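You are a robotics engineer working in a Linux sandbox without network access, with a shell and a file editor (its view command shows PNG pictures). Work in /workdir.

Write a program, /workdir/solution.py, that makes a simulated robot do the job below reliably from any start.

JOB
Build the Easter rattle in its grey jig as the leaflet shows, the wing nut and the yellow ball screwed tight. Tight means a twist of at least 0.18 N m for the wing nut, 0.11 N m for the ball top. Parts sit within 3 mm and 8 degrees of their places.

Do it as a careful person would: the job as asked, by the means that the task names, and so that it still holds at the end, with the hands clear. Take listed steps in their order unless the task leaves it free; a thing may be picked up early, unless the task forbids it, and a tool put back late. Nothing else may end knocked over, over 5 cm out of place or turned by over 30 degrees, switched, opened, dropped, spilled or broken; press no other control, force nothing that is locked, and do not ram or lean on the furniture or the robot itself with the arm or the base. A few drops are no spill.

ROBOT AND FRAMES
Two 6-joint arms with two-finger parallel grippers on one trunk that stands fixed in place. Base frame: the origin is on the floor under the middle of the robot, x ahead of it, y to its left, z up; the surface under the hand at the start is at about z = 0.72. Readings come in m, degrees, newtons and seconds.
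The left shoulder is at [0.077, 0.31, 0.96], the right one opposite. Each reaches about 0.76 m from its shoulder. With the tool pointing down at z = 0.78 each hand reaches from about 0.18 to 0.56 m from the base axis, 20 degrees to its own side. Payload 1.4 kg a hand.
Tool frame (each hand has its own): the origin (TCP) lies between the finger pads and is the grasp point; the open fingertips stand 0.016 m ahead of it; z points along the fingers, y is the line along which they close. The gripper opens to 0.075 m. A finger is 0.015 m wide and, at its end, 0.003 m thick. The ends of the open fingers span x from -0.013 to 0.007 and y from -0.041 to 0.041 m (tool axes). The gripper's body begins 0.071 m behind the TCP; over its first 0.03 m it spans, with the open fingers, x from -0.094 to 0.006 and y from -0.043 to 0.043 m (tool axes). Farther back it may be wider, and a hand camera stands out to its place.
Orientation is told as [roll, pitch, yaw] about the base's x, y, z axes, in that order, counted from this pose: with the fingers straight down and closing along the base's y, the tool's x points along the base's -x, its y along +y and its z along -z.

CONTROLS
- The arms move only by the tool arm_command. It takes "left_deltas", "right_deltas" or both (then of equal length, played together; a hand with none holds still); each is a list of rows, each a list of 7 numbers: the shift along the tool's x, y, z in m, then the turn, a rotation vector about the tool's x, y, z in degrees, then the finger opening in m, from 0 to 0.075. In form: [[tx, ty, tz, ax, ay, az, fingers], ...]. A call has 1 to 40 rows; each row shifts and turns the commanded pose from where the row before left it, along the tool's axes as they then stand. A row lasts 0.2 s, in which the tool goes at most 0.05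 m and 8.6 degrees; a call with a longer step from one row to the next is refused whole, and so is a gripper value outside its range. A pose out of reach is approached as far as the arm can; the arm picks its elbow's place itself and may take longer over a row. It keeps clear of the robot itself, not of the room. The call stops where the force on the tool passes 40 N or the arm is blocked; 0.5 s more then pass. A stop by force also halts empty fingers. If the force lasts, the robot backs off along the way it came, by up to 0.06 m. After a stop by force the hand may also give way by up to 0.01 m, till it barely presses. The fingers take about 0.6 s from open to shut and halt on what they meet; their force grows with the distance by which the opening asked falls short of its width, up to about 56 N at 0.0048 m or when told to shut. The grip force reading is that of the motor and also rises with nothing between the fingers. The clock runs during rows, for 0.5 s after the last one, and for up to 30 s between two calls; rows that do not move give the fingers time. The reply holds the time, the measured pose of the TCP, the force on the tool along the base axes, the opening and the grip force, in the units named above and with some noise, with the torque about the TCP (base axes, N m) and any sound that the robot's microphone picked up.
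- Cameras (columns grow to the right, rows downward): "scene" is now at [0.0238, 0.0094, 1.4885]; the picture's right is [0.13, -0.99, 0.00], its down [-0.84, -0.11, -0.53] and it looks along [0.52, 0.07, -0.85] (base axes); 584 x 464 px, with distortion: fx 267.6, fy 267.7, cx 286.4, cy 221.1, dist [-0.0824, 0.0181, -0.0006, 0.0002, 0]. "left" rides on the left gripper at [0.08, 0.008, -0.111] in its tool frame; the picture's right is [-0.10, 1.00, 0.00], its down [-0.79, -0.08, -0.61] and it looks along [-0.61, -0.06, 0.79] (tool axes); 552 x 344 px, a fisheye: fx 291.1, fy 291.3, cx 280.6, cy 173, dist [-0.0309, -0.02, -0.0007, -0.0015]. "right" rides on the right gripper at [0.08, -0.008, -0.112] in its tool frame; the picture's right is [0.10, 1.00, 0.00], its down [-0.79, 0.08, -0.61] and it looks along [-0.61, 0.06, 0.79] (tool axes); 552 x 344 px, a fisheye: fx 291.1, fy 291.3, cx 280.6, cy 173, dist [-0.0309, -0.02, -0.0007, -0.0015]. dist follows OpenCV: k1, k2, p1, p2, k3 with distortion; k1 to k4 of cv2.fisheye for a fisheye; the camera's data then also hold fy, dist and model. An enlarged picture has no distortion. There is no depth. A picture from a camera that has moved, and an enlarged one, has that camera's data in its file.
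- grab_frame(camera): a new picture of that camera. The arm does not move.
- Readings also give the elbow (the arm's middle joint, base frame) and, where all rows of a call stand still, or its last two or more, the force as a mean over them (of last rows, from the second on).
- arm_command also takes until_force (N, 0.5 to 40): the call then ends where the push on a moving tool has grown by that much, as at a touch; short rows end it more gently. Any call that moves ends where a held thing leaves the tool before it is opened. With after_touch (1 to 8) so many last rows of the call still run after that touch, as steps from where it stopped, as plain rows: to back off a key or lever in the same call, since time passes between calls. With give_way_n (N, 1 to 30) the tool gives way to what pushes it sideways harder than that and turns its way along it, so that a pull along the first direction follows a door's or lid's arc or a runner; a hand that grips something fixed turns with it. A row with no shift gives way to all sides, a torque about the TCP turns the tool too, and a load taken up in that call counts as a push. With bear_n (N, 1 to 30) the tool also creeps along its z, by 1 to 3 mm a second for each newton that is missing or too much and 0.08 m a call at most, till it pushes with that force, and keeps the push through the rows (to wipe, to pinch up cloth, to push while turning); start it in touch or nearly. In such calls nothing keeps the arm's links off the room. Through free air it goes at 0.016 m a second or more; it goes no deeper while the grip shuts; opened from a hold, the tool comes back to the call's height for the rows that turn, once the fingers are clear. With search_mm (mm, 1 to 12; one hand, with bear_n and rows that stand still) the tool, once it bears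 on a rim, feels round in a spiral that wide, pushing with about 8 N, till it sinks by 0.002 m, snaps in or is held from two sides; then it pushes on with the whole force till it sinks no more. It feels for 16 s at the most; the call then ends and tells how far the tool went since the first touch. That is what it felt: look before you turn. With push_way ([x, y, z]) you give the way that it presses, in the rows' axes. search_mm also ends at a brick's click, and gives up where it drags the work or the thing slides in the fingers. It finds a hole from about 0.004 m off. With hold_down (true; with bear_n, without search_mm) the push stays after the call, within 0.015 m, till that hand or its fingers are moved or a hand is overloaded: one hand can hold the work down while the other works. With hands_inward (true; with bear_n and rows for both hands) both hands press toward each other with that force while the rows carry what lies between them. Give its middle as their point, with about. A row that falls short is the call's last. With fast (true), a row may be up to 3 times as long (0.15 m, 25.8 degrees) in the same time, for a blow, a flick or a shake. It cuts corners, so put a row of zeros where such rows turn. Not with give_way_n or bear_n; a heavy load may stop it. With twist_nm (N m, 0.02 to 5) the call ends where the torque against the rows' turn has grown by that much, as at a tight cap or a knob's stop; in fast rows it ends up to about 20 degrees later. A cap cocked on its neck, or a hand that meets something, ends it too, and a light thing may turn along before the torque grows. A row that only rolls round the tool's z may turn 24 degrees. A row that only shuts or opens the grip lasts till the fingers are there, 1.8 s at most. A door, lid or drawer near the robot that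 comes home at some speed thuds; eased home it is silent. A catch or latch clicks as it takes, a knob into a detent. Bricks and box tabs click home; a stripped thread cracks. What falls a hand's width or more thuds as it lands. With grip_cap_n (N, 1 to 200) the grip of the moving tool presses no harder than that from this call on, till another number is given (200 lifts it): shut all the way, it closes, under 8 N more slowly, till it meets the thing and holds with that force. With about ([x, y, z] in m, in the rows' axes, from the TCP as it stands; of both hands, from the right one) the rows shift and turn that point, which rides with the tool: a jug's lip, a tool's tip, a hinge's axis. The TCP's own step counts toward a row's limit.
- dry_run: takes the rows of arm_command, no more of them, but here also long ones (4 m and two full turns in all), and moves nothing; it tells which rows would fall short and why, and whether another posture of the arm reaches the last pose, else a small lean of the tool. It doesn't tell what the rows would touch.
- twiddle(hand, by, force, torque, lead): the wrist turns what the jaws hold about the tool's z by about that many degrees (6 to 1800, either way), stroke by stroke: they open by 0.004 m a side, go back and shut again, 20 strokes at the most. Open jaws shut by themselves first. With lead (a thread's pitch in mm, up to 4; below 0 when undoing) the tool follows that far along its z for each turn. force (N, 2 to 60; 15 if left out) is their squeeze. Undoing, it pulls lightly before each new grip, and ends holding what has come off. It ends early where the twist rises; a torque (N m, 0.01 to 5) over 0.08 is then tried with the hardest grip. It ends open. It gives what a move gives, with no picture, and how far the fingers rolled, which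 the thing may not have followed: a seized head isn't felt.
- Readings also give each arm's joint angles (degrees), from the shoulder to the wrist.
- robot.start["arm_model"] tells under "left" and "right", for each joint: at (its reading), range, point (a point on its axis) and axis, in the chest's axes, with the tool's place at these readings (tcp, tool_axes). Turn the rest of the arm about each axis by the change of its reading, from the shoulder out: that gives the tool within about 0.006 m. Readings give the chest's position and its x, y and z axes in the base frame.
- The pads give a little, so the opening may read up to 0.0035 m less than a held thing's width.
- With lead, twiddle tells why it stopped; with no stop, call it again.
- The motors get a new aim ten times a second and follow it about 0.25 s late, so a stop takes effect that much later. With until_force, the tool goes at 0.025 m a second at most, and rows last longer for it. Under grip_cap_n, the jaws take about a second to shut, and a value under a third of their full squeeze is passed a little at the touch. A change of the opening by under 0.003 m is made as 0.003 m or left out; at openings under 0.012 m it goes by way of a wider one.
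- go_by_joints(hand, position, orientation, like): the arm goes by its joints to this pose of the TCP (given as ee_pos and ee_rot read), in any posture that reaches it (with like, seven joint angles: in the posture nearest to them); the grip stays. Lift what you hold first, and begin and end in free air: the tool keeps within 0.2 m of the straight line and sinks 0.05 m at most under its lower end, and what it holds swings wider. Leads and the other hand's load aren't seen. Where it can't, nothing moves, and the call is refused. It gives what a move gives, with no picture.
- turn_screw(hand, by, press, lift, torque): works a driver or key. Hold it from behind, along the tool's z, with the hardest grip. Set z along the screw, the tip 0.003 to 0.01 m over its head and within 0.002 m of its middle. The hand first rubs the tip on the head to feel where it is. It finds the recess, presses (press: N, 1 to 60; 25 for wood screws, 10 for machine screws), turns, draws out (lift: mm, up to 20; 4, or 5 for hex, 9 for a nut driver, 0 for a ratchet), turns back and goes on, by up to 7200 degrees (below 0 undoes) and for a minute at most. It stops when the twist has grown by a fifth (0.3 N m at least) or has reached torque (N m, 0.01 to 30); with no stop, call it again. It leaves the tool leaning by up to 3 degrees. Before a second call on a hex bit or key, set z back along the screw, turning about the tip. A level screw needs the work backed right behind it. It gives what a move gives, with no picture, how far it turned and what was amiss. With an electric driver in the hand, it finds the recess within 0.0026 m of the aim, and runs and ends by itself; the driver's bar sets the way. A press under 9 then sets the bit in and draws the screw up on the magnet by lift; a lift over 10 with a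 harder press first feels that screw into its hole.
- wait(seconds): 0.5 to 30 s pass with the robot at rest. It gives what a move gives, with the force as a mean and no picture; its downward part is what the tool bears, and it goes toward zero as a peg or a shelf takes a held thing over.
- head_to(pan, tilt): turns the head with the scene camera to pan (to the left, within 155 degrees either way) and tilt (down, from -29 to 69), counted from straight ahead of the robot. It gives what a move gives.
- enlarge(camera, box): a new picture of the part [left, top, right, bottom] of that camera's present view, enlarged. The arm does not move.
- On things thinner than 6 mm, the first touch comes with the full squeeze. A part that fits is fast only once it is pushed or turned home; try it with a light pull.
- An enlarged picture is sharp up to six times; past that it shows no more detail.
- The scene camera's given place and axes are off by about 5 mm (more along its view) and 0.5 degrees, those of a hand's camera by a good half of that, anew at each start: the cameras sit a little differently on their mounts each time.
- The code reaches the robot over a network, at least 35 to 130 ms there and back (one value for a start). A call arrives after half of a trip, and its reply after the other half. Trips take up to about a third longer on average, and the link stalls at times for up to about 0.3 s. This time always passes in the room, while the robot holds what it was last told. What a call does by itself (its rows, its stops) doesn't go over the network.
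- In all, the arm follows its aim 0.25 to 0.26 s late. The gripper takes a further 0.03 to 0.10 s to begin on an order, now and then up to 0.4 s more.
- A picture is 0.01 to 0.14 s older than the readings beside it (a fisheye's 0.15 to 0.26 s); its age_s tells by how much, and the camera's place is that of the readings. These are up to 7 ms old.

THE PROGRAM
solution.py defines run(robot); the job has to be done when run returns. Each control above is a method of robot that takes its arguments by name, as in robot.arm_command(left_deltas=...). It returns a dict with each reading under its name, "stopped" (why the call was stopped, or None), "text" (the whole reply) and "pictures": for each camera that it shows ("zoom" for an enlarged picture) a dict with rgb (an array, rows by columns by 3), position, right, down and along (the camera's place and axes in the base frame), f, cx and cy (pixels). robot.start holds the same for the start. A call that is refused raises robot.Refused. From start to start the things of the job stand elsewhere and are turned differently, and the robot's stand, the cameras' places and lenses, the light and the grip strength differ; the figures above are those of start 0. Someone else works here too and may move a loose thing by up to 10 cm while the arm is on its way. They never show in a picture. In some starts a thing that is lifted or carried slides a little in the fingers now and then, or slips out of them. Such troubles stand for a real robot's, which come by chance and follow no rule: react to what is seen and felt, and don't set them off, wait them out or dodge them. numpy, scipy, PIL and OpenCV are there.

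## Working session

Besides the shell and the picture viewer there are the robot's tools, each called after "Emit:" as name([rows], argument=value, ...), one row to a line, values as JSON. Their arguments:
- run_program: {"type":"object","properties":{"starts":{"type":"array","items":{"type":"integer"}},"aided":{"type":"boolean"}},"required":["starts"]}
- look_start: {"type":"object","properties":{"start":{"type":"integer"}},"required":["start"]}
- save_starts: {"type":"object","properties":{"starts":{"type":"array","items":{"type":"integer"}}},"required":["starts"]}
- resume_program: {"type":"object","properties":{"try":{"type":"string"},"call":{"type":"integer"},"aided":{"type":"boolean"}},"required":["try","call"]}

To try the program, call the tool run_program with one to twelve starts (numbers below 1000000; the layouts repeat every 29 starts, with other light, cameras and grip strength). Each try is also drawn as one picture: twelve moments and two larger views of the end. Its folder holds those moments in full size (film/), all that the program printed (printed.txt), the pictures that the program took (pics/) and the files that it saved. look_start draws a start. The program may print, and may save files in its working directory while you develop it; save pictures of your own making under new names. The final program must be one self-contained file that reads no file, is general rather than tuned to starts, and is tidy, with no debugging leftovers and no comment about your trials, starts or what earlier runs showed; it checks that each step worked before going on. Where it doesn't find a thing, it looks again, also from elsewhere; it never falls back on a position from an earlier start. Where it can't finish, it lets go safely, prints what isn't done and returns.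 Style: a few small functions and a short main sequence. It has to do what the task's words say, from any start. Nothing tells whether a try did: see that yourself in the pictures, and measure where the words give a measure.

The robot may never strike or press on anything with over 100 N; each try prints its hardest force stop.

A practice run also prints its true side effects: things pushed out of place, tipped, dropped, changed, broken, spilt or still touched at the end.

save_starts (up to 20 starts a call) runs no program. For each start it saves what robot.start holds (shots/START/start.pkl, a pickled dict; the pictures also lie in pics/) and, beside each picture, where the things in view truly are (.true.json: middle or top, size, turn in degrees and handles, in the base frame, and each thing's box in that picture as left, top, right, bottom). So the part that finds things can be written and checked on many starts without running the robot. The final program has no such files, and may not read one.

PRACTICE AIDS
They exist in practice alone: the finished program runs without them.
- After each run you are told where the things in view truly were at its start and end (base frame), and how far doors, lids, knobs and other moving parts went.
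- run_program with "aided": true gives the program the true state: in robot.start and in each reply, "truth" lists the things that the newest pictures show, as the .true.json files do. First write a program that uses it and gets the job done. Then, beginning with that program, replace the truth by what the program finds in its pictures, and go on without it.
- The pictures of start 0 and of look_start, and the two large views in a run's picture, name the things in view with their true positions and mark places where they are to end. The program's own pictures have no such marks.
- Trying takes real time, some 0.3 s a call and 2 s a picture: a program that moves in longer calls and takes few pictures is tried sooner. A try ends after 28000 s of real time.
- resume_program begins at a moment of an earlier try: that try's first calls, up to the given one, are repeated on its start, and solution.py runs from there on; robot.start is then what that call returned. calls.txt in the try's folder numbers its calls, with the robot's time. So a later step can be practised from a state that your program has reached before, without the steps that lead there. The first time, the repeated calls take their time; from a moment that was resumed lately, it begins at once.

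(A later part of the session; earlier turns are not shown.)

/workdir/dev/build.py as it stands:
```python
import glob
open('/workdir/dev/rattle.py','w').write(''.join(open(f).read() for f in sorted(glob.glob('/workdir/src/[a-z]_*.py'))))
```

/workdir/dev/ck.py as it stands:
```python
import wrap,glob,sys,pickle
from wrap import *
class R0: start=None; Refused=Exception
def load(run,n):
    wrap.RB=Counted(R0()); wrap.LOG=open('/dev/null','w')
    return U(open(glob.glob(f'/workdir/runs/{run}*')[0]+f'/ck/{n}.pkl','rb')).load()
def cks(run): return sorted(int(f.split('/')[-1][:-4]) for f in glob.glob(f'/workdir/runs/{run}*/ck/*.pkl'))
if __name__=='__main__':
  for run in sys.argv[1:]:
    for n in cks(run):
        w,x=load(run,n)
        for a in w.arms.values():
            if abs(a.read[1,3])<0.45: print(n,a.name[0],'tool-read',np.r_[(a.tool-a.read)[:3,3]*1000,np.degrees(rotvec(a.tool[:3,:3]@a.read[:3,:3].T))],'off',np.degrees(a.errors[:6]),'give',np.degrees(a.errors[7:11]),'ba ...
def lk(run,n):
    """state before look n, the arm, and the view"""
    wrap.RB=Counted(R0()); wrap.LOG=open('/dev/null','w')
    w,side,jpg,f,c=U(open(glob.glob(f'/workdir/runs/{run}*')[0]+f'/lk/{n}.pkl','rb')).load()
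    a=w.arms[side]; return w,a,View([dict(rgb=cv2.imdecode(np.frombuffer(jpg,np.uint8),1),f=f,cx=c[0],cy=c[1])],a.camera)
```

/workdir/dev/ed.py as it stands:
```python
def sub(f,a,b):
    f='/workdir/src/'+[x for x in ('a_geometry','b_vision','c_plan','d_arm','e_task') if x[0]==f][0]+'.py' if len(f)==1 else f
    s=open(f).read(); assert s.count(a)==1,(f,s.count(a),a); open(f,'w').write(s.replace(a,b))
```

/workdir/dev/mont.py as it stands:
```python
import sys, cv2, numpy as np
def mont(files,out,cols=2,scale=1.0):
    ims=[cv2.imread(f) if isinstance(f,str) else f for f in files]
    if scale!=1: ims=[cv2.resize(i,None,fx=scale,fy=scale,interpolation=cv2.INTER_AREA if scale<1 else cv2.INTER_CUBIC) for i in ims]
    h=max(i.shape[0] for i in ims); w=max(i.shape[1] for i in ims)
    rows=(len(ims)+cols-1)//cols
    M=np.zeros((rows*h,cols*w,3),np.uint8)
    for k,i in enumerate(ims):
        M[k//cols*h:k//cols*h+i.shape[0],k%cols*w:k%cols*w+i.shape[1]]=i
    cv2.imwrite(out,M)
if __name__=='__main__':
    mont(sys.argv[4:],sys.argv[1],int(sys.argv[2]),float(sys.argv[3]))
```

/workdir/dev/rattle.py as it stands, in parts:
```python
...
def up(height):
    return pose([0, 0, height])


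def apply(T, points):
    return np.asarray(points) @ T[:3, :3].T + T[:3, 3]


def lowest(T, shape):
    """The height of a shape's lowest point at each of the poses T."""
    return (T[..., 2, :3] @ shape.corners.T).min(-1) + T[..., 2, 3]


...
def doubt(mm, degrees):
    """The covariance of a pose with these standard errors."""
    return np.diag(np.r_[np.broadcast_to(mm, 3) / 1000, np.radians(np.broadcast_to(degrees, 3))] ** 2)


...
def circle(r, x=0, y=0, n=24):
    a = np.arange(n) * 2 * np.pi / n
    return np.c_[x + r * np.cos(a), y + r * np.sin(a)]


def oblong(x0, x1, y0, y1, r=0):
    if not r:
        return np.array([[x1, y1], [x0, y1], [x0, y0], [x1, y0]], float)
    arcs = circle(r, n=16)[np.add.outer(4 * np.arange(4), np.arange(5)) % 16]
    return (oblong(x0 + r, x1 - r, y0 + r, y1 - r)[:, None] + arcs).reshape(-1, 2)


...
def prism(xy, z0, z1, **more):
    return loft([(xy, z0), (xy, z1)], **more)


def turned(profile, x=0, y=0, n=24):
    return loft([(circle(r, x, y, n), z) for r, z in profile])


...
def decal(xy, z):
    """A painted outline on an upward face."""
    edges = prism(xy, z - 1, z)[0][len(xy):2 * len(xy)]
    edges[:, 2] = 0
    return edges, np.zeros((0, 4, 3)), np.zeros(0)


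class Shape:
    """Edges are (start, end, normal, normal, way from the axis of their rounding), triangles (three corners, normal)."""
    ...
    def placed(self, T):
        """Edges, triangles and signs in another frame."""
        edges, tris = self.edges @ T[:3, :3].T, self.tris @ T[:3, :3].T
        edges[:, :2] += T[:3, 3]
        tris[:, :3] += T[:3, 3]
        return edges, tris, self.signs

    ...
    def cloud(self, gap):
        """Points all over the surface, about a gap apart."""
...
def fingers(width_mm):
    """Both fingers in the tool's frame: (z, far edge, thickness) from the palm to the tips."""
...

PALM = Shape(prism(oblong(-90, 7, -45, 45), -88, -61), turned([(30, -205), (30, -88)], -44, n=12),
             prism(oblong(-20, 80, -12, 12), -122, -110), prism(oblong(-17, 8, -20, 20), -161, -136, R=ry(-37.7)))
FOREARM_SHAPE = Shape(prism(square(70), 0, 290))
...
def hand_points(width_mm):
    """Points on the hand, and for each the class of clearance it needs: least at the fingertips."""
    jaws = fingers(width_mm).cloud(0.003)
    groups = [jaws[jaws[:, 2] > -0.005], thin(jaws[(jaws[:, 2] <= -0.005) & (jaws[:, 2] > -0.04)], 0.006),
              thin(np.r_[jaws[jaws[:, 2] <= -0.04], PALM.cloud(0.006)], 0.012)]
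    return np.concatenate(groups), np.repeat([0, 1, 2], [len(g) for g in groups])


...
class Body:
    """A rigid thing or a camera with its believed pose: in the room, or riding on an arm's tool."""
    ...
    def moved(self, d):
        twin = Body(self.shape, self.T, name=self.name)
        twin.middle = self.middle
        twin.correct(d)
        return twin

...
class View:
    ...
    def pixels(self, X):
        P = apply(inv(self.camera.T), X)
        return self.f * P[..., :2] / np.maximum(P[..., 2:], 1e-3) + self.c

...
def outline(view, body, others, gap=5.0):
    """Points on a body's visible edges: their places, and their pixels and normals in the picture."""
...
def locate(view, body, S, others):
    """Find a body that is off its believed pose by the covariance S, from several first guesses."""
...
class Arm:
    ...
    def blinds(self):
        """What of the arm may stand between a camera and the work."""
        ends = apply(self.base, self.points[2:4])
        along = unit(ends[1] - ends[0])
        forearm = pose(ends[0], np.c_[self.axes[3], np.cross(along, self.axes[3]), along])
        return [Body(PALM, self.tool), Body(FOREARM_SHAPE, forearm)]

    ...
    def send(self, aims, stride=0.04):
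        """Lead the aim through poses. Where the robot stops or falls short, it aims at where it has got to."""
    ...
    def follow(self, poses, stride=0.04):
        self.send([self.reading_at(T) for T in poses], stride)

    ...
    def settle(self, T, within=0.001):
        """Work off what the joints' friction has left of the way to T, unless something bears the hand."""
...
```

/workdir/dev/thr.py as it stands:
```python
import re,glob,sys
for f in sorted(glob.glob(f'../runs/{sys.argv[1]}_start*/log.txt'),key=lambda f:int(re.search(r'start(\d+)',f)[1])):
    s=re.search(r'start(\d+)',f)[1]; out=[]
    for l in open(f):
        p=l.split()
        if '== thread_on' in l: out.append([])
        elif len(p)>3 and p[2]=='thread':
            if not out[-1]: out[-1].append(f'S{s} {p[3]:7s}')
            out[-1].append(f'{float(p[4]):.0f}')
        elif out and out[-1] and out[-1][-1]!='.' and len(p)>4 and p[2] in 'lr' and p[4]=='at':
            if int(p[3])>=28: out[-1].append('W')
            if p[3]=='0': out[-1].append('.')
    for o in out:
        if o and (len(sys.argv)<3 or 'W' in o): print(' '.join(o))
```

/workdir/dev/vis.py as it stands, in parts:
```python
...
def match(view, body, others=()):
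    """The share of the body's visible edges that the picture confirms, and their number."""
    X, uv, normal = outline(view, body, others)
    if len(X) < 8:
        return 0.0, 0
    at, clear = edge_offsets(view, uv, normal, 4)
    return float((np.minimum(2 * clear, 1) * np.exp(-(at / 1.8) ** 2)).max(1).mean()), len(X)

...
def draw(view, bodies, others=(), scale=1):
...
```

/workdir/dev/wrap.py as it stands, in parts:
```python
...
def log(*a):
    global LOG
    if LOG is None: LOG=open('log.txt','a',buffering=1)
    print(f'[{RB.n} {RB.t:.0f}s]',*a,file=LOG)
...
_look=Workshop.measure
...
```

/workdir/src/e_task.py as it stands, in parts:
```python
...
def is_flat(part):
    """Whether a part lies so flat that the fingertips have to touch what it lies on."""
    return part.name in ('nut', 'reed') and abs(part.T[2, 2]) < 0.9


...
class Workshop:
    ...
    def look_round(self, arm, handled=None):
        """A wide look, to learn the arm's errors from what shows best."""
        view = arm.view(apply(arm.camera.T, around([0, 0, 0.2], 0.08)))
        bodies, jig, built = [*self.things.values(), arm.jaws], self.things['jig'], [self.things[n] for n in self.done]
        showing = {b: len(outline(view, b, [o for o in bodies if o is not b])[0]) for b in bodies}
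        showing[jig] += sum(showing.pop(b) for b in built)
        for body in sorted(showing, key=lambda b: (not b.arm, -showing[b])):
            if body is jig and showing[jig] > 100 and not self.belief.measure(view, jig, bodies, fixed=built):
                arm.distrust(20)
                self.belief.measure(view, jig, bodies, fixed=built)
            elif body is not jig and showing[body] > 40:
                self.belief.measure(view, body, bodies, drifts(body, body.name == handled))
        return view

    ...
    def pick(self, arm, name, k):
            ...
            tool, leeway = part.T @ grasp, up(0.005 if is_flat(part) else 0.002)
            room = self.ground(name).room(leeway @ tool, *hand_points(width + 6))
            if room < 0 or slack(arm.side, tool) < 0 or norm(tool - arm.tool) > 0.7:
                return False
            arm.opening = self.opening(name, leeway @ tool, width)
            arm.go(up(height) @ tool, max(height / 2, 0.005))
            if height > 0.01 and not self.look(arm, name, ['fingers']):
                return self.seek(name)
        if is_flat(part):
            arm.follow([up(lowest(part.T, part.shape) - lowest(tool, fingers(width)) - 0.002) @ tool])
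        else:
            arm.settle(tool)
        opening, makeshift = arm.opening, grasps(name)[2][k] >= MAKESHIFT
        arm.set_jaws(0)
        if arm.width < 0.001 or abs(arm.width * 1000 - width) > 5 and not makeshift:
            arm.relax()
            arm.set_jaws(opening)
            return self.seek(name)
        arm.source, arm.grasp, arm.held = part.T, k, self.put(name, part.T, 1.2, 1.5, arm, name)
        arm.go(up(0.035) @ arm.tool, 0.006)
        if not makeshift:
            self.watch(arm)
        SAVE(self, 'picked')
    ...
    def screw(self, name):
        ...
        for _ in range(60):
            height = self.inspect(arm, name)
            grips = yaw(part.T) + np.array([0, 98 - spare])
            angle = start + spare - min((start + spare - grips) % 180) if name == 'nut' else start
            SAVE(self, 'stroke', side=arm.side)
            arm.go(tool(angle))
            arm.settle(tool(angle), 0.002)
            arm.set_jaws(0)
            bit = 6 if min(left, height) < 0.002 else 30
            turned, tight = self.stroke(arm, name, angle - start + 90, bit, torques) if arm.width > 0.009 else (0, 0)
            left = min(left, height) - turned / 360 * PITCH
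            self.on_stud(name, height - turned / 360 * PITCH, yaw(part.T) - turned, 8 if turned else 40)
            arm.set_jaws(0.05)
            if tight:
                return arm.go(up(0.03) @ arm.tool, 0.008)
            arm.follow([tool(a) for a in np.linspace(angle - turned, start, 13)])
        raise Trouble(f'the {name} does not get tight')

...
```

View /tmp/a.png

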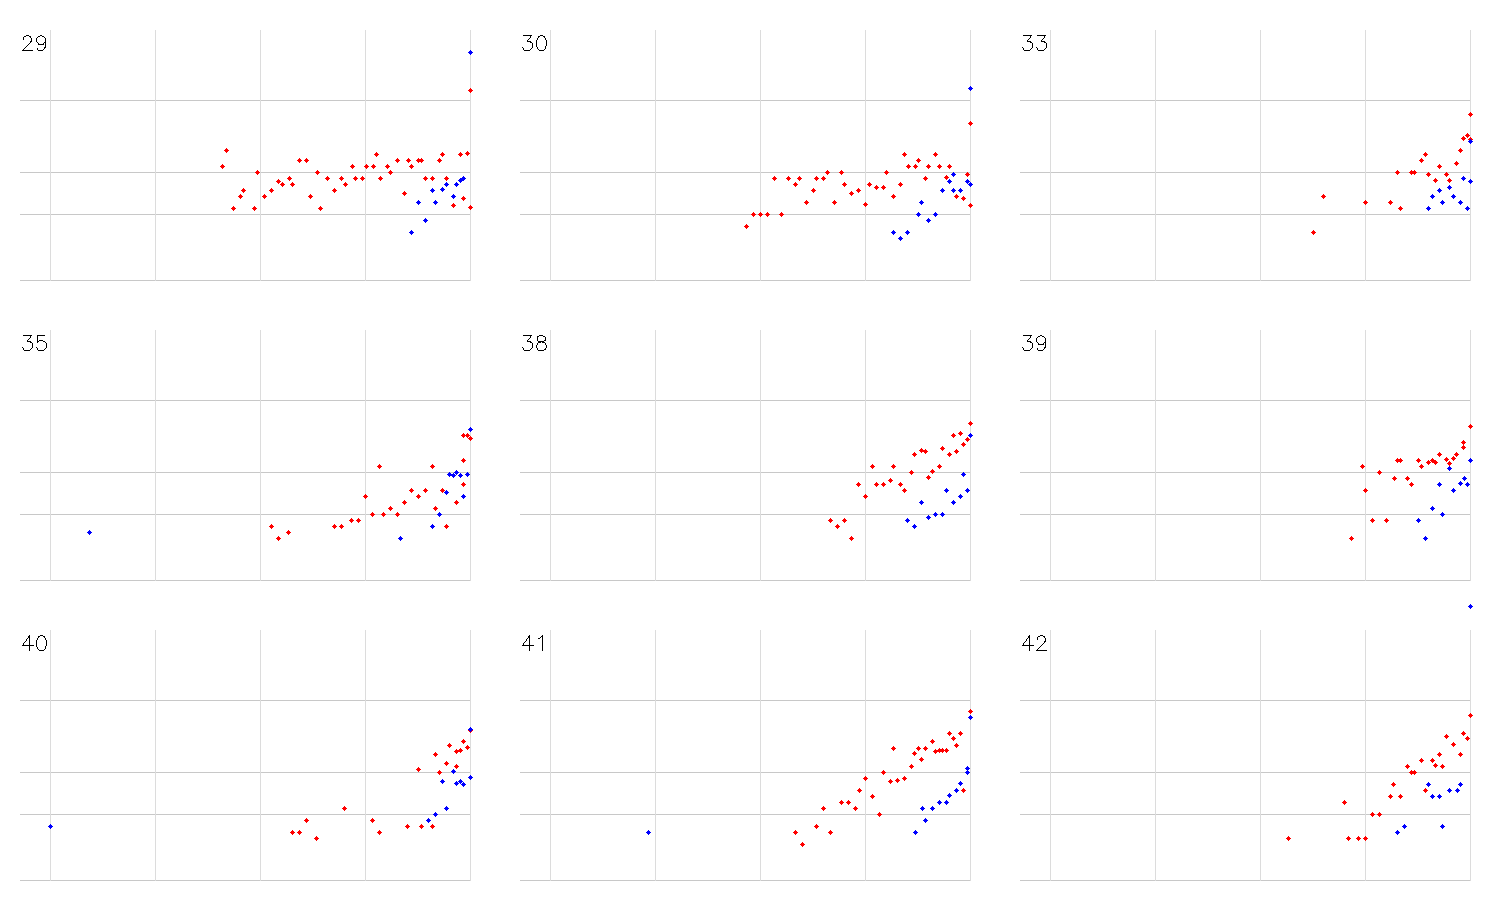

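```bash
cd /workdir/dev; export PYTHONPATH=.:$PYTHONPATH OMP_NUM_THREADS=1 OPENBLAS_NUM_THREADS=1
cat > /tmp/e1.py <<'EOF'
from ed import sub
sub('e','''        if is_flat(part):
            arm.follow([up(lowest(part.T, part.shape) - lowest(tool, fingers(width)) - 0.002) @ tool])
        else:
            arm.settle(tool)
''','''        arm.settle(tool)
        if is_flat(part):
            arm.send([up(lowest(part.T, part.shape) - lowest(arm.tool, fingers(width)) - 0.002) @ arm.aim])
''')
sub('a','''PALM = Shape(prism(oblong(-90, 7, -45, 45), -88, -61), turned([(30, -205), (30, -88)], -44, n=12),
''','''PALM = Shape(prism(oblong(-90, 7, -45, 45), -88, -61))
HAND = Shape(PALM.placed(np.eye(4)), turned([(30, -205), (30, -88)], -44, n=12),
''')
sub('a','PALM.cloud(0.006)','HAND.cloud(0.006)')
sub('d','Body(PALM, self.tool)','Body(HAND, self.tool)')
sub('e','''        bodies, jig, built = [*self.things.values(), arm.jaws], self.things['jig'], [self.things[n] for n in self.done]
        showing = {b: len(outline(view, b, [o for o in bodies if o is not b])[0]) for b in bodies}
''','''        jig, built = self.things['jig'], [self.things[n] for n in self.done]
        bodies = [Body(PALM, arm.tool), *self.things.values(), arm.jaws]
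        showing = {b: len(outline(view, b, [o for o in bodies if o is not b])[0]) for b in bodies[1:]}
''')
sub('e','''            bit = 6 if min(left, height) < 0.002 else 30
''','''            bit = 2 if min(torques[-3:]) > np.median(torques) + 0.07 else 6 if min(left, height) < 0.002 else 30
''')
EOF
python /tmp/e1.py && python build.py; python thr.py 033 2>&1 | cut -c1-220 | head -60
```

```text
S29 handle  43 46 45 45 43 . 39 41 36 34 29 27 27 26 25 W 18 17 17 17 W 12 . 10 9 8 8 W 1 0 .
S29 plain   57 . 59 59 56 49 . 38 32 27 25 20 16 12 . 9 5 3 -0 .
S29 cog     52 48 45 . 39 36 32 31 30 25 23 22 20 18 16 13 11 9 7 6 4 2 1 .
S29 block   54 53 53 51 46 41 35 30 26 21 . 16 11 9 6 5 3 -0 .
S29 reed    34 30 . 31 30 27 26 25 25 W 18 11 . 7 5 . 3 1 .
S29 painted 26 26 26 . 22 21 20 19 19 W 11 . 8 4 2 1 1 1 .
S29 nut     17 18 14 12 12 8 . 6 .
S29 ball    16 16 13 6 3 .
S30 handle  42 42 40 42 38 35 31 27 24 21 18 15 13 11 8 6 2 -0 .
S30 plain   58 56 56 . 55 49 46 40 37 34 31 29 24 22 20 18 17 13 10 8 6 . 6 3 1 .
S30 cog     53 53 53 51 46 46 48 48 47 40 39 35 32 31 27 25 24 23 19 16 15 12 11 6 3 2 0 .
S30 block   53 54 50 48 45 43 41 . 33 28 23 18 16 13 10 8 4 3 0 .
S30 reed    36 32 34 31 . 30 30 29 23 . 19 18 16 14 12 10 6 5 . 2 0 .
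S30 painted 24 25 26 26 23 23 22 22 W 22 W 12 5 4 3 2 .
S30 nut     18 19 17 15 10 . 7 .
S30 ball    20 20 15 12 11 11 W 4 .
S32 handle  38 40 40 40 . 38 35 35 35 35 W 27 24 22 19 17 14 12 10 8 5 2 -0 .
S32 plain   54 54 54 58 54 44 40 34 28 23 17 12 8 7 7 . 1 1 .
S32 cog     48 48 44 39 35 32 . 30 29 . 25 24 23 17 14 13 13 . 8 4 . 2 0 .
S32 block   51 52 . 53 50 46 41 . 34 31 . 25 21 18 16 12 9 7 . 4 1 -0 .
S32 reed    30 28 . 33 27 29 27 27 24 24 . 17 . 10 . 6 6 4 3 4 .
S32 painted 23 22 18 . 21 W 10 2 0 .
S32 nut     18 16 16 18 . 14 13 . 13 . 13 W 13 W 6 .
S33 handle  38 . 39 39 39 35 . 34 32 29 28 26 25 24 22 21 W 14 10 10 8 6 4 4 .
S33 plain   59 59 60 51 . 53 54 50 43 39 . 35 30 25 . 20 15 9 6 4 . 0 .
S33 cog     54 53 51 48 46 44 42 39 . 36 . 34 32 . 29 28 25 24 21 19 18 14 13 9 6 5 3 . 0 .
S33 block   50 50 53 . 48 42 36 31 27 22 20 17 15 14 11 8 8 5 4 2 0 .
S33 reed    31 29 25 23 22 16 . 10 7 6 3 . 0 .
S33 painted 22 22 22 20 20 20 W 20 W 20 W 13 . 9 . 7 4 2 . 2 . -0 .
S33 nut     20 21 20 17 14 . 13 . 13 10 7 .
S33 ball    18 . 19 19 16 13 9 5 .
S35 handle  38 44 42 . 36 . 38 W 32 32 32 W 28 28 28 W 22 22 20 19 . 14 14 13 12 W 5 4 4 2 .
S35 plain   54 55 56 . 48 . 38 27 21 14 10 4 2 -0 .
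S35 cog     51 49 48 44 42 40 38 34 33 . 30 26 24 23 20 18 16 12 11 9 . 7 6 4 1 1 1 .
S35 block   55 55 51 . 48 . 44 41 38 34 32 29 27 24 . 21 20 14 11 9 8 6 4 2 . 1 .
S35 reed    33 33 30 24 15 9 6 4 1 0 .
S35 painted 23 22 23 24 20 19 . 20 W 11 8 5 1 .
S35 nut     17 19 17 13 . 13 13 W 14 W 14 W 14 W 7 .
S35 ball    16 18 17 16 . 13 13 13 10 8 7 . 3 .
S37 handle  45 45 44 42 41 40 39 38 36 34 31 28 26 25 23 20 19 16 15 14 13 12 W 5 6 5 W -0 .
S37 plain   54 54 54 57 52 46 36 32 . 28 27 23 20 15 13 10 7 7 6 W -1 .
S37 cog     47 47 48 48 43 41 37 34 33 30 . 28 26 22 21 19 18 13 12 . 10 9 5 2 2 -0 .
S37 block   53 53 52 49 47 44 40 36 . 32 29 26 22 20 15 14 10 7 6 2 -0 .
S37 reed    38 W 30 31 32 30 28 . 27 . 23 17 13 . 8 6 4 4 4 .
S37 painted 23 24 26 21 21 21 W 20 W 14 8 4 3 . 2 2 .
S37 nut     22 20 19 16 15 . 10 8 9 6 .
S38 handle  45 45 45 45 42 39 34 32 32 30 27 23 21 19 17 15 13 12 10 . 6 5 3 1 0 .
S38 plain   56 57 56 48 39 28 24 . 19 14 11 8 5 2 -0 .
S38 cog     48 50 47 45 38 36 32 29 27 . 24 21 20 17 16 13 8 8 . 5 3 2 0 .
S38 block   55 55 . 51 51 49 46 44 42 38 33 30 27 23 21 19 17 . 14 11 8 6 5 2 1 .
S38 reed    32 33 32 31 26 21 18 16 14 11 9 7 4 3 1 0 .
S38 painted 22 24 24 20 20 19 19 W 11 8 5 3 2 1 .
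S38 nut     18 . 19 20 . 17 14 11 10 7 .
S38 ball    17 16 17 13 8 6 . 3 .
S39 handle  40 39 41 41 37 . 32 30 25 25 25 W 19 18 18 18 W 10 8 8 6 3 2 1 .
S39 plain   54 54 54 54 43 35 26 20 . 16 12 9 6 1 -1 .
S39 cog     50 52 50 . 45 40 38 31 28 26 25 19 17 16 13 12 8 4 3 1 1 1 .
S39 block   55 54 54 52 51 47 48 46 41 38 35 33 . 30 28 26 23 20 17 . 12 11 8 5 3 0 .
S39 reed    29 23 . 19 16 10 7 5 3 1 1 1 .
S39 painted 25 26 . 21 . 22 21 22 19 . 19 16 14 7 1 0 .
```

```bash
cd /workdir/dev; sed -n '/^\[522 /,/^\[552 /p' ../runs/033_start41/log.txt | cut -c1-330 | tail -32; grep -h "look head" ../runs/033_start*/log.txt | awk 'length($0)>0' | grep -v "^\[1[36] " | cut -c1-300 | head -30
```

```text
[522 530s] == plan painted True
[522 530s] == pick left painted 1383
[523 533s]    r 3 at [508.   14.6 901.2] lead [ 0.8  0.4  1.3  0.  -0.  -0. ] F [-2.8 -1.6 -0.8] M [ 3. -2.  2.] w15.0 g0   
[524 541s]    r 19 at [ 233.7 -480.3  969.9] lead [-1.2 -0.8  0.1 -0.2 -0.  -0.4] F [ 0.8 -1.5  0.5] M [2. 0. 4.] w15.0 g0   
[525 542s]    r 1 at [ 233.7 -480.3  969.9] lead [-1.2 -0.8  0.1 -0.2 -0.  -0.4] F [ 1.4 -0.7  0.3] M [ 0. -1. -1.] w15.0 g0   
[526 543s]    l 1 at [173.4 523.6 971.8] lead [ 0.2  0.5 -0.1  0.1 -0.   0. ] F [ 0.1 -2.  -0.7] M [ 7.  1. -1.] w63.7 g0   
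[527 547s]    l 14 at [476.4 404.  909.4] lead [ 1.4  0.6 -2.5  0.3  0.2  0.4] F [-2.8 -0.8 -0.3] M [-4. -1. -1.] w63.7 g0   
[528 549s]    l 5 at [478.  402.7 814.5] lead [-0.2  1.9 -3.4  0.3  0.3  0.3] F [-0.1  0.9  0.4] M [-4.  1. -3.] w63.7 g0   
[529 549s]   round fingers 0.65 0.1/0.1; painted 0.83 2.9/0.6; rest 0.91 0.6/0.3
[530 550s]    l 2 at [477.9 403.1 789.3] lead [-0.1  1.4 -3.2  0.2  0.3  0.1] F [0.2 0.4 0.9] M [-3.  0. -3.] w51.7 g0   
[531 550s]   look f566 fingers 0.88 0.0/0.1; painted 0.86 0.7/0.2
[532 553s]    l 2 at [478.8 403.5 769.3] lead [-1.1  1.1 -3.2  0.3  0.4  0.1] F [-0.2  0.3  0.4] M [-1.  1.  0.] w51.7 g0   
[533 553s]   look f511 fingers 0.86 0.0/0.1; painted 0.86 0.8/0.2
[534 554s]    l 1 at [477.8 404.  754.6] lead [-0.3  0.8 -2.5  0.1  0.2  0.1] F [-4.  -0.6  1.2] M [2. 2. 0.] w51.7 g0   
[535 555s]    l 1 at [478.8 404.6 751.7] lead [-1.5  0.7 -3.1  0.1  0.4  0. ] F [-1.2  0.6  0.9] M [-1.  0.  4.] w51.7 g0   
[536 556s]    l 1 at [478.7 404.8 751.3] lead [-2.5  0.6 -3.1  0.   0.4  0. ] F [-0.5  0.5  1.6] M [-3.  1.  0.] w51.7 g0   
[537 557s]    l 1 at [475.1 403.8 748.4] lead [ 0.3  1.5 -0.3  0.2  0.  -0.1] F [-0.1  0.6  0.6] M [-1.  1.  3.] w51.7 g0   
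[538 558s]    l 1 at [476.6 404.5 750.1] lead [ 0.4  1.4 -0.   0.2  0.  -0.1] F [-2.2 -1.2  0.4] M [-2. -3. -1.] w51.7 g0   
[539 560s]    l 0 at [476.6 405.  750.1] lead [ 0.3  0.9 -0.1  0.1  0.2 -0. ] F [0.8 0.1 0. ] M [ 0. -2.  1.] w38.9 g54   
[540 562s]    l 2 at [476.4 403.6 781.8] lead [0. 0. 0. 0. 0. 0.] F [-0.2  0.   0. ] M [1. 2. 0.] w0.0 g43 stopped in row 7 (left hand): the held thing left the tool; the commanded pose is now the measured one  
[540 562s] == TROUBLE the left arm was stopped: stopped in row 7 (left hand): the held thing left the tool; the commanded pose is now the measured one
[540 562s] CHECKPOINT 540 trouble
[540 562s] == recover
[540 562s] == survey
[541 564s]    l 7 at [476.4 403.3 903.8] lead [ 0.   0.4  3.1  0.1 -0.3 -0.1] F [ 0.  -0.5 -1.2] M [ 4. -3.  1.] w0.0 g42   
[542 568s]    l 15 at [172.4 529.8 969.9] lead [-1.2 -6.   0.  -0.5  0.1 -0.1] F [ 0.6  1.2 -0.6] M [4. 1. 2.] w0.0 g42   
[543 569s]    l 1 at [172.4 529.8 969.9] lead [-1.2 -6.   0.  -0.5  0.1 -0.1] F [0.5 1.7 0.1] M [2. 1. 3.] w0.0 g42   
[551 569s] search painted 42.5 [0.  0.1 1. ]
[551 569s]   look head jig 0.69 0.0/0.0; handle 0.48 0.8/0.5; plain 0.73 0.2/0.1; cog 0.57 0.1/0.0; block 0.91 0.1/0.0; reed 0.55 0.4/0.2; painted! 0.17 1.1/1.9; ball 0.93 0.0/0.0; rack 0.95 0.6/0.1; rest 0.68 0.3/0.1; nut 0.71 0.3/0.5; painted 0.74 1.6/1.4 missing set()
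[551 569s] == plan painted True
[551 569s] == pick left painted 1383
[552 580s]    l 1 at [172.5 532.4 971. ] lead [-0.1 -2.6 -1.1  0.1 -0.   0.1] F [ 0.1 -2.  -0.5] M [ 5. -1.  1.] w63.6 g0   
[1543 1776s]   look head jig 0.70 0.1/0.1; plain 0.86 0.4/0.0; cog 0.41 0.4/0.1; block 0.91 0.7/0.5; painted 0.88 0.5/0.1; nut 0.62 0.7/1.6; ball 0.96 0.3/0.0; rack 0.93 1.7/0.0; rest 0.85 0.3/0.4 missing set()
[1431 1551s]   look head jig 0.70 0.1/0.1; plain 0.86 0.7/0.1; cog 0.43 0.7/1.1; block 0.84 0.9/0.3; painted 0.81 0.3/0.2; nut 0.68 0.6/1.8; ball 0.92 0.5/0.0; rack 0.84 1.0/0.1; rest 0.82 0.3/0.1 missing set()
[654 712s]   look head jig 0.69 0.1/0.0; handle 0.61 0.5/0.9; plain 0.80 0.8/0.3; cog! 0.37 0.9/0.4; block 0.91 0.1/0.1; reed 0.88 2.2/0.9; painted 0.82 0.4/0.2; nut 0.70 2.2/0.5; ball 0.96 0.0/0.0; rack 0.86 1.0/0.1; rest 0.85 0.7/0.2; nut 0.72 0.1/0.1 missing set()
[662 712s]   look head jig 0.69 0.1/0.0; handle 0.61 0.1/0.6; plain 0.91 0.2/0.1; cog! 0.36 0.9/0.4; block 0.91 0.1/0.1; painted 0.82 0.0/0.1; nut 0.71 2.3/0.5; ball 0.96 0.0/0.0; rack 0.86 0.1/0.1; rest 0.84 0.1/0.1; nut 0.72 0.1/0.1 missing set()
[670 712s]   look head jig 0.68 0.1/0.0; handle 0.62 0.2/0.6; plain 0.92 0.0/0.0; cog 0.41 0.9/0.5; block 0.92 0.0/0.1; painted 0.82 0.0/0.1; nut 0.72 2.4/0.5; ball 0.96 0.0/0.0; rack 0.86 0.1/0.0; rest 0.84 0.1/0.1; nut 0.72 0.1/0.1 missing set()
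[678 712s]   look head jig 0.68 0.1/0.0; handle 0.68 0.2/0.3; plain 0.93 0.0/0.0; cog! 0.38 0.4/0.2; block 0.92 0.0/0.1; painted 0.82 0.0/0.1; nut 0.73 2.4/0.5; ball 0.96 0.0/0.0; rack 0.86 0.1/0.0; rest 0.84 0.1/0.0; nut 0.74 0.1/0.1 missing set()
[1461 1674s]   look head jig 0.76 0.1/0.1; plain 0.77 0.5/0.1; cog 0.50 0.6/0.1; block 0.93 0.4/0.2; painted 0.86 0.4/0.1; nut 0.67 0.2/0.2; ball 0.93 0.6/0.1; rack 0.85 0.8/0.2; rest 0.73 0.5/0.2 missing set()
[1502 1901s]   look head jig 0.74 0.0/0.0; plain 0.75 0.5/0.1; cog 0.44 0.6/0.1; block 0.93 0.8/0.3; painted 0.81 0.3/0.1; nut 0.49 0.5/1.7; ball 0.95 1.0/0.0; rack 0.85 1.2/0.1; rest 0.81 1.4/0.2 missing set()
[657 695s]   look head jig 0.74 0.0/0.1; handle 0.62 0.9/0.4; plain 0.84 0.5/0.2; cog 0.47 0.9/0.0; block 0.93 0.5/0.2; reed 0.95 1.9/0.2; painted 0.83 0.2/0.1; nut 0.53 2.1/0.4; ball 0.96 3.5/0.1; rack 0.89 1.4/0.2; rest 0.84 0.2/0.1; nut 0.54 0.1/0.1 missing set()
[665 695s]   look head jig 0.75 0.0/0.1; handle 0.72 0.3/0.5; plain 0.84 0.1/0.1; cog 0.50 0.4/0.1; block 0.93 0.1/0.1; painted 0.84 0.0/0.1; nut 0.53 2.2/0.4; ball 0.96 0.0/0.1; rack 0.89 0.1/0.1; rest 0.84 0.2/0.0; nut 0.55 0.0/0.1 missing set()
[673 695s]   look head jig 0.74 0.0/0.1; handle 0.74 0.2/0.6; plain 0.84 0.0/0.0; cog 0.48 0.1/0.0; block 0.93 0.0/0.0; painted 0.84 0.0/0.1; nut 0.52 2.2/0.5; ball 0.96 0.0/0.1; rack 0.89 0.1/0.1; rest 0.84 0.1/0.0; nut 0.53 0.1/0.1 missing set()
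[681 695s]   look head jig 0.74 0.0/0.1; handle 0.70 0.1/0.7; plain 0.84 0.0/0.0; cog 0.47 0.1/0.0; block 0.94 0.0/0.1; painted 0.84 0.0/0.1; nut 0.53 2.2/0.5; ball 0.96 0.0/0.1; rack 0.90 0.1/0.1; rest 0.84 0.1/0.0; nut 0.54 0.1/0.0 missing set()
[1431 1695s]   look head jig 0.73 0.1/0.1; plain 0.74 1.0/0.2; cog 0.41 0.9/0.8; block 0.87 0.4/0.0; painted 0.85 0.4/0.1; nut 0.68 1.0/1.2; ball 0.96 0.3/0.0; rack 0.91 0.8/0.0; rest 0.76 0.2/0.1 missing set()
[1433 1619s]   look head jig 0.75 0.0/0.0; plain 0.81 0.5/0.1; cog 0.41 0.7/0.3; block 0.86 0.2/0.2; painted 0.83 0.4/0.1; nut 0.55 0.1/1.8; ball 0.96 0.6/0.1; rack 0.91 0.6/0.1; rest 0.82 0.5/0.1 missing set()
[731 916s]   look head jig 0.77 0.0/0.0; handle 0.66 0.5/0.2; plain 0.90 0.2/0.3; cog 0.46 0.4/0.1; block 0.83 0.3/0.3; painted 0.85 0.2/0.1; nut 0.58 2.2/0.0; ball 0.98 0.1/0.0; rack 0.90 0.8/0.2; rest 0.84 0.4/0.3; nut 0.58 0.1/0.0 missing set()
[1522 1861s]   look head jig 0.77 0.0/0.0; plain 0.86 0.1/0.4; cog 0.46 0.4/0.4; block 0.91 0.1/0.1; painted 0.86 0.2/0.1; nut 0.59 0.5/1.5; ball 0.96 0.3/0.1; rack 0.91 0.3/0.2; rest 0.84 0.0/0.1 missing set()
[551 569s]   look head jig 0.69 0.0/0.0; handle 0.48 0.8/0.5; plain 0.73 0.2/0.1; cog 0.57 0.1/0.0; block 0.91 0.1/0.0; reed 0.55 0.4/0.2; painted! 0.17 1.1/1.9; ball 0.93 0.0/0.0; rack 0.95 0.6/0.1; rest 0.68 0.3/0.1; nut 0.71 0.3/0.5; painted 0.74 1.6/1.4 missing set()
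[1538 1737s]   look head jig 0.71 0.0/0.0; plain 0.73 0.1/0.0; cog 0.44 1.1/1.1; block 0.86 0.4/0.3; painted 0.76 0.8/0.1; nut 0.55 0.6/3.3; ball 0.96 0.5/0.1; rack 0.95 0.4/0.1; rest 0.81 1.6/0.2 missing set()
[1509 1790s]   look head jig 0.67 0.1/0.1; plain 0.81 0.9/0.1; cog! 0.33 0.2/1.4; block 0.87 0.8/0.1; reed 0.99 0.3/0.3; painted 0.75 0.6/0.2; nut 0.56 1.1/0.1; ball 0.92 0.9/0.0; rack 0.77 0.8/0.2; rest 0.82 0.5/0.2 missing set()
[478 611s]   look head jig 0.83 0.0/0.1; handle 0.53 0.4/0.7; plain 0.74 0.8/0.2; painted 0.87 0.5/0.1; block 0.94 0.2/0.2; ball 0.96 0.0/0.2; rack 0.91 0.5/0.2; rest 0.80 0.1/0.0; reed 0.85 0.4/0.1; nut 0.78 0.1/0.2; cog 0.67 1.3/0.1 missing set()
[708 944s]   look head jig 0.82 0.0/0.1; handle 0.50 0.9/0.3; plain 0.77 0.6/0.2; painted 0.86 0.3/0.1; block 0.95 0.0/0.0; ball 0.96 0.0/0.2; rack 0.92 0.2/0.1; rest 0.82 0.1/0.1; reed 0.84 0.0/0.0; nut 0.78 0.0/0.2; cog 0.69 1.2/0.1 missing set()
[944 1278s]   look head jig 0.82 0.0/0.1; handle 0.55 0.6/0.2; plain 0.79 0.4/0.1; painted 0.86 0.2/0.1; block 0.95 0.2/0.0; ball 0.95 0.0/0.3; rack 0.93 0.2/0.1; rest 0.82 0.4/0.1; reed 0.85 0.1/0.0; nut 0.75 0.1/0.1; cog 0.70 1.3/0.2 missing set()
[1174 1600s]   look head jig 0.82 0.0/0.1; handle 0.56 1.3/0.7; plain 0.79 0.3/0.1; painted 0.86 0.0/0.0; block 0.96 0.0/0.0; ball 0.95 0.0/0.3; rack 0.93 0.1/0.1; rest 0.82 0.2/0.1; reed 0.82 0.1/0.0; nut 0.73 0.1/0.2; cog 0.67 0.3/0.1 missing set()
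```

```bash
cd /workdir/dev; export PYTHONPATH=.:$PYTHONPATH OMP_NUM_THREADS=1 OPENBLAS_NUM_THREADS=1
python - <<'EOF'
import json
d=json.load(open('/workdir/shots/0/pics/000_scene.true.json'))
print(d.keys())
for t in d['things']:
    print({k:v for k,v in t.items() if k!='box'})
EOF
cat /workdir/start0/pics/000_scene.json | head -c 600; ls /workdir/start0 /workdir/start0/pics; for s in 29 33 40; do grep -h "inspect" ../runs/033_start$s/log.txt | awk '!a[$4]++'; done
```

```text
dict_keys(['time_s', 'things'])
{'name': 'rattle handle', 'centre': [0.563, -0.235, 0.789], 'size': [0.022, 0.022, 0.126], 'yaw': -117.0, 'tilt': 0, 'foot_top_z': [0.726, 0.851]}
{'name': 'plain cheek', 'centre': [0.488, 0.42, 0.751], 'size': [0.2, 0.04, 0.054], 'yaw': -146.0, 'tilt': 2, 'foot_top_z': [0.72, 0.782]}
{'name': 'cog wheel', 'centre': [0.453, 0.203, 0.732], 'size': [0.042, 0.042, 0.024], 'yaw': -121.0, 'tilt': 0, 'foot_top_z': [0.72, 0.744]}
{'name': 'slotted end block', 'centre': [0.401, 0.065, 0.733], 'size': [0.06, 0.04, 0.026], 'yaw': -40.0, 'tilt': 0, 'foot_top_z': [0.72, 0.745]}
{'name': 'wooden reed', 'centre': [0.528, -0.324, 0.753], 'size': [0.13, 0.003, 0.024], 'yaw': -117.0, 'tilt': 0, 'foot_top_z': [0.741, 0.765]}
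{'name': 'painted cheek', 'centre': [0.343, 0.388, 0.738], 'size': [0.2, 0.04, 0.008], 'yaw': -89.0, 'tilt': 0, 'foot_top_z': [0.734, 0.742]}
{'name': 'wing nut', 'centre': [0.573, 0.175, 0.727], 'size': [0.033, 0.014, 0.018], 'yaw': -139.0, 'tilt': 90, 'foot_top_z': [0.72, 0.734]}
{'name': 'ball top', 'centre': [0.323, 0.212, 0.734], 'size': [0.03, 0.03, 0.028], 'yaw': 169.0, 'tilt': 0, 'foot_top_z': [0.72, 0.748]}
{'name': 'cheek rest', 'centre': [0.388, 0.389, 0.727], 'size': [0.13, 0.15, 0.014], 'yaw': -89.0, 'tilt': 0, 'foot_top_z': [0.72, 0.734]}
{'name': 'rattle parts block', 'centre': [0.518, -0.279, 0.735], 'size': [0.22, 0.09, 0.03], 'yaw': -117.0, 'tilt': 0, 'foot_top_z': [0.72, 0.75]}
{"position": [0.0238, 0.0094, 1.4885], "right": [0.1331, -0.9911, 0.0], "down": [-0.8434, -0.1133, -0.5252], "along": [0.5205, 0.0699, -0.851], "f": 267.6, "cx": 286.4, "cy": 221.1, "fy": 267.7, "dist": [-0.0824, 0.0181, -0.0006, 0.0002, 0], "model": "radial", "age_s": 0.096}/workdir/start0:
pics

/workdir/start0/pics:
000_left.json
000_left.png
000_right.json
000_right.png
000_scene.json
000_scene.png
[152 196s] inspect handle 0.2 0.7 [ 0.1 -0.3 -0.2 -0.  -0.3 -0.5] true [0.515, 0.12, 0.791] -91.0 0
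[268 333s] inspect plain 0.0 1.5 [ 0.4 -1.3  0.3 -0.1  0.1 -0. ] true [0.515, 0.041, 0.827] -90.0 0
[364 413s] inspect cog 2.0 0.9 [ 0.5 -0.  -1.6  0.4 -0.9  0.8] true [0.515, 0.12, 0.82] -91.0 0
[441 481s] inspect block -0.1 0.2 [-0.1 -0.1  0.3 -0.3  0.3  0.1] true [0.515, -0.027, 0.821] -90.0 0
[558 633s] inspect reed 0.2 1.0 [-0.7  0.3  0.1  0.2  1.2  0.1] true [0.515, 0.04, 0.82] -90.0 0
[631 704s] inspect painted 1.8 1.3 [-0.5 -0.8 -1.2 -0.3 -0.  -0.2] true [0.515, 0.041, 0.837] -90.0 0
[715 818s] inspect nut 6.4 0.1 [ 0.1 -0.  -6.2 -0.2  0.9  0. ] true [0.515, -0.045, 0.856] -90.0 0
[1263 1470s] inspect ball 3.0 0.2 [-0.1  0.1 -2.9  0.3  0.1 -0. ] true [0.515, 0.121, 0.86] 172.0 0
[108 124s] inspect handle 0.2 0.9 [-0.3  0.1 -0.1 -0.1 -0.7 -0.1] true [0.515, 0.12, 0.791] -90.0 0
[196 210s] inspect plain 0.6 1.4 [ 0.5 -1.1  0.  -0.2 -0.2 -0.1] true [0.514, 0.042, 0.827] -90.0 0
[301 296s] inspect cog 0.5 0.5 [ 0.3 -0.2 -0.4 -0.2  0.4 -0.2] true [0.515, 0.12, 0.82] 0.0 0
[435 462s] inspect block 0.1 0.2 [ 0.1  0.1 -0.1 -0.  -0.1 -0.1] true [0.515, -0.028, 0.821] -90.0 0
[499 521s] inspect reed -0.0 1.6 [-0.2 -1.5  0.   0.   0.6  0.1] true [0.515, 0.041, 0.82] -91.0 0
[605 667s] inspect painted -0.2 1.5 [ 0.9 -0.6  0.4  0.   0.4  0.3] true [0.514, 0.04, 0.838] -90.0 0
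[694 780s] inspect nut 6.7 0.7 [ 0.7 -0.2 -6.6  0.1  0.8 -0. ] true [0.514, -0.045, 0.856] 90.0 0
[1212 1395s] inspect ball 3.6 0.1 [ 0.1  0.1 -3.5 -0.4  0.5  0. ] true [0.515, 0.12, 0.86] -117.0 0
[110 143s] inspect handle 0.2 2.8 [-1.7  0.4  0.3 -0.1 -1.9  0.3] true [0.565, 0.22, 0.791] 1.0 0
[206 262s] inspect plain 0.7 2.1 [-0.3 -1.9  0.5 -0.5 -0.2 -0.1] true [0.565, 0.142, 0.827] -90.0 0
[304 359s] inspect cog 1.0 0.7 [-0.1 -0.1 -0.8  0.3 -0.6  1. ] true [0.565, 0.22, 0.82] 89.0 0
[376 430s] inspect block -0.5 0.5 [ 0.1  0.2  0.9 -0.3 -0.7 -0.3] true [0.565, 0.072, 0.821] -90.0 0
[461 510s] inspect reed 0.7 1.2 [-0.4 -0.5 -0.4 -0.2  0.7  0.5] true [0.565, 0.141, 0.82] -90.0 0
[558 630s] inspect painted 0.2 1.7 [-0.9 -0.8  0.3 -0.1 -0.8  0.3] true [0.565, 0.142, 0.837] -90.0 0
[720 904s] inspect nut 6.9 0.9 [ 0.8  0.2 -6.8 -0.6  0.2 -0. ] true [0.564, 0.056, 0.856] -120.0 0
[1234 1534s] inspect ball 3.2 0.4 [-0.3 -0.3 -3.1  0.1  0.3  0. ] true [0.565, 0.22, 0.86] -101.0 0
```

View /workdir/runs/033_start40/film.png

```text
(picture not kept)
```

```bash
cd /workdir/dev; export PYTHONPATH=.:$PYTHONPATH OMP_NUM_THREADS=1 OPENBLAS_NUM_THREADS=1
cat > t38.py <<'EOF'
"""offsets of single features against the whole part"""
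from ck import *
import re
np.set_printoptions(precision=2)
F=dict(plain=dict(hole=(8.15,0,0,8)),painted=dict(hole=(5.2,0,0,8),small=(3.85,166,0,8),d1=(4.6,43.6,0,8),d3=(4.6,131.9,0,8)),block=dict(a=(3.65,134,11.6,25.5),b=(3.65,134,-11.6,25.5),c=(3.65,166,0,25.5)))
for name in F:
  out={k:[] for k in F[name]}; ends=[]
  for d in sorted(glob.glob('/workdir/runs/033_start*')):
    run=d.split('/')[-1]
    for l in open(d+'/log.txt'):
        m=re.match(rf'\[(\d+) \d+s\]   (look f\d+|round) fingers.*; {name}\*? 0.[789]',l)
        if not m: continue
        w,arm,v=lk(run,int(m[1])); B=[*w.things.values(),arm.jaws]; p=w.things[name]
        if norm((p.centre-v.camera.T)[:3,3])>.24 or p.arm or name in w.done: continue
        wrap._look(w,v,['fingers',name],B,name); O=[b for b in B if b is not p]
        p=p.moved(locate(v,p,doubt(1,.5),O)[1])
        for k,(r_,x,y,z) in F[name].items():
            s,dx,dy,dr=0,0,0,0
            for dr_ in (-.6,-.3,0,.3,.6):
                b=Body(Shape(decal(circle(r_+dr_,x,y),z)),p.T)
                if len(outline(v,b,O,1.5)[0])<20: continue
                r.outline.__defaults__=(1.5,); f=locate(v,b,doubt((2,2,.01),.01),O); r.outline.__defaults__=(5.,)
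                if f[0]>s: s,dx,dy,dr=f[0],*f[1][:2]*1000,dr_
            if s>.5: out[k].append((dx,dy,dr))
  for k,a in out.items(): print(name,k,len(a),np.median(a,0),np.std(a,0))
EOF
python t38.py
```

```text
plain hole 33 [ 0.47 -0.01 -0.3 ] [0.66 0.1  0.29]
painted hole 39 [ 1.24  0.04 -0.3 ] [0.59 0.14 0.23]
painted small 23 [ 0.1   0.03 -0.3 ] [0.24 0.26 0.25]
painted d1 42 [-0.26  0.08  0.  ] [0.34 0.04 0.12]
painted d3 40 [0.04 0.08 0.  ] [0.16 0.03 0.14]
block a 48 [-0.05 -0.01  0.  ] [0.1  0.09 0.15]
block b 47 [-0.05  0.06  0.  ] [0.1  0.14 0.16]
block c 49 [0.03 0.02 0.  ] [0.13 0.12 0.14]
```

```bash
cd /workdir/dev; export PYTHONPATH=.:$PYTHONPATH OMP_NUM_THREADS=1 OPENBLAS_NUM_THREADS=1
cat > t38.py <<'EOF'
"""offsets of single features against the bare outline"""
from ck import *
import re
np.set_printoptions(precision=2)
F=dict(plain=dict(hole=(8,1,0,8)),painted=dict(hole=(5,1,0,8),small=(3.6,166,0,8),d1=(4.6,43.6,0,8),d2=(4.6,87.6,0,8),d3=(4.6,131.9,0,8)))
bare=Shape(prism(oblong(-20, 180, -20, 20, 6), 0, 8, rounding=0.45)); ims=[]
for name in F:
  out={k:[] for k in F[name]}; ends=[]
  for d in sorted(glob.glob('/workdir/runs/033_start*')):
    run=d.split('/')[-1]
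    for l in open(d+'/log.txt'):
        m=re.match(rf'\[(\d+) \d+s\]   (look f\d+|round) fingers.*; {name}\*? 0.[789]',l)
        if not m: continue
        w,arm,v=lk(run,int(m[1])); B=[*w.things.values(),arm.jaws]; p=w.things[name]
        if norm((p.centre-v.camera.T)[:3,3])>.24 or p.arm or name in w.done: continue
        wrap._look(w,v,['fingers',name],B,name); O=[b for b in B if b is not p]+[Body(PALM,arm.tool)]
        p=Body(bare,p.T); X=apply(inv(p.T),outline(v,p,O)[0])
        if min((X[:,0]<-.019).sum(),(X[:,0]>.179).sum())<5: continue
        for _ in range(2): p=p.moved(locate(v,p,doubt(1,.5),O)[1])
        for k,(r_,x,y,z) in F[name].items():
            s,dx,dy,dr=0,0,0,0
            for dr_ in (-.6,-.3,0,.3,.6):
                b=Body(Shape(decal(circle(r_+dr_,x,y),z)),p.T)
                if len(outline(v,b,O,1.5)[0])<20: continue
                r.outline.__defaults__=(1.5,); f=locate(v,b,doubt((2,2,.01),.01),O); r.outline.__defaults__=(5.,)
                if f[0]>s: s,dx,dy,dr=f[0],*f[1][:2]*1000,dr_
            if s>.5: out[k].append((x+dx,dy,r_+dr,norm(apply(p.T,[x/1e3,0,.008])-v.camera.T[:3,3])*1000))
            if k=='hole' and len(out[k])%4==1:
                c=v.pixels(apply(p.T,[0,0,.008])); ims.append(cv2.resize(cv2.getRectSubPix(dbg.draw(v,[p,Body(Shape(decal(circle(r_+1.5,2,y),z)),p.T)]),(180,180),tuple(c)),None,fx=2,fy=2))
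  for k,a in out.items(): print(name,k,len(a),np.median(a,0),np.std(a,0))
  print(*[f'{a[0]:.1f}@{a[3]:.0f}' for a in out['hole']])
from mont import mont; mont(ims[:12],'/tmp/a.png',4,1)
EOF
python t38.py
```

```text
plain hole 8 [  1.85  -0.17   7.7  284.33] [ 0.33  0.15  0.13 54.88]
1.7@281 1.9@279 1.9@269 2.1@311 2.2@300 1.5@291 1.8@288 1.0@126
painted hole 6 [  2.04  -0.05   4.7  243.12] [ 0.59  0.16  0.21 90.06]
painted small 4 [166.19  -0.07   3.45 180.35] [ 0.11  0.1   0.25 34.29]
painted d1 6 [ 44.12   0.17   4.45 224.31] [ 0.83  0.24  0.15 60.05]
painted d2 6 [ 88.23   0.15   4.3  209.48] [ 0.71  0.24  0.14 28.35]
painted d3 6 [132.24   0.13   4.6  194.1 ] [ 0.56  0.21  0.14 14.83]
2.1@82 2.5@241 2.1@85 2.0@245 0.8@298 1.3@292
```

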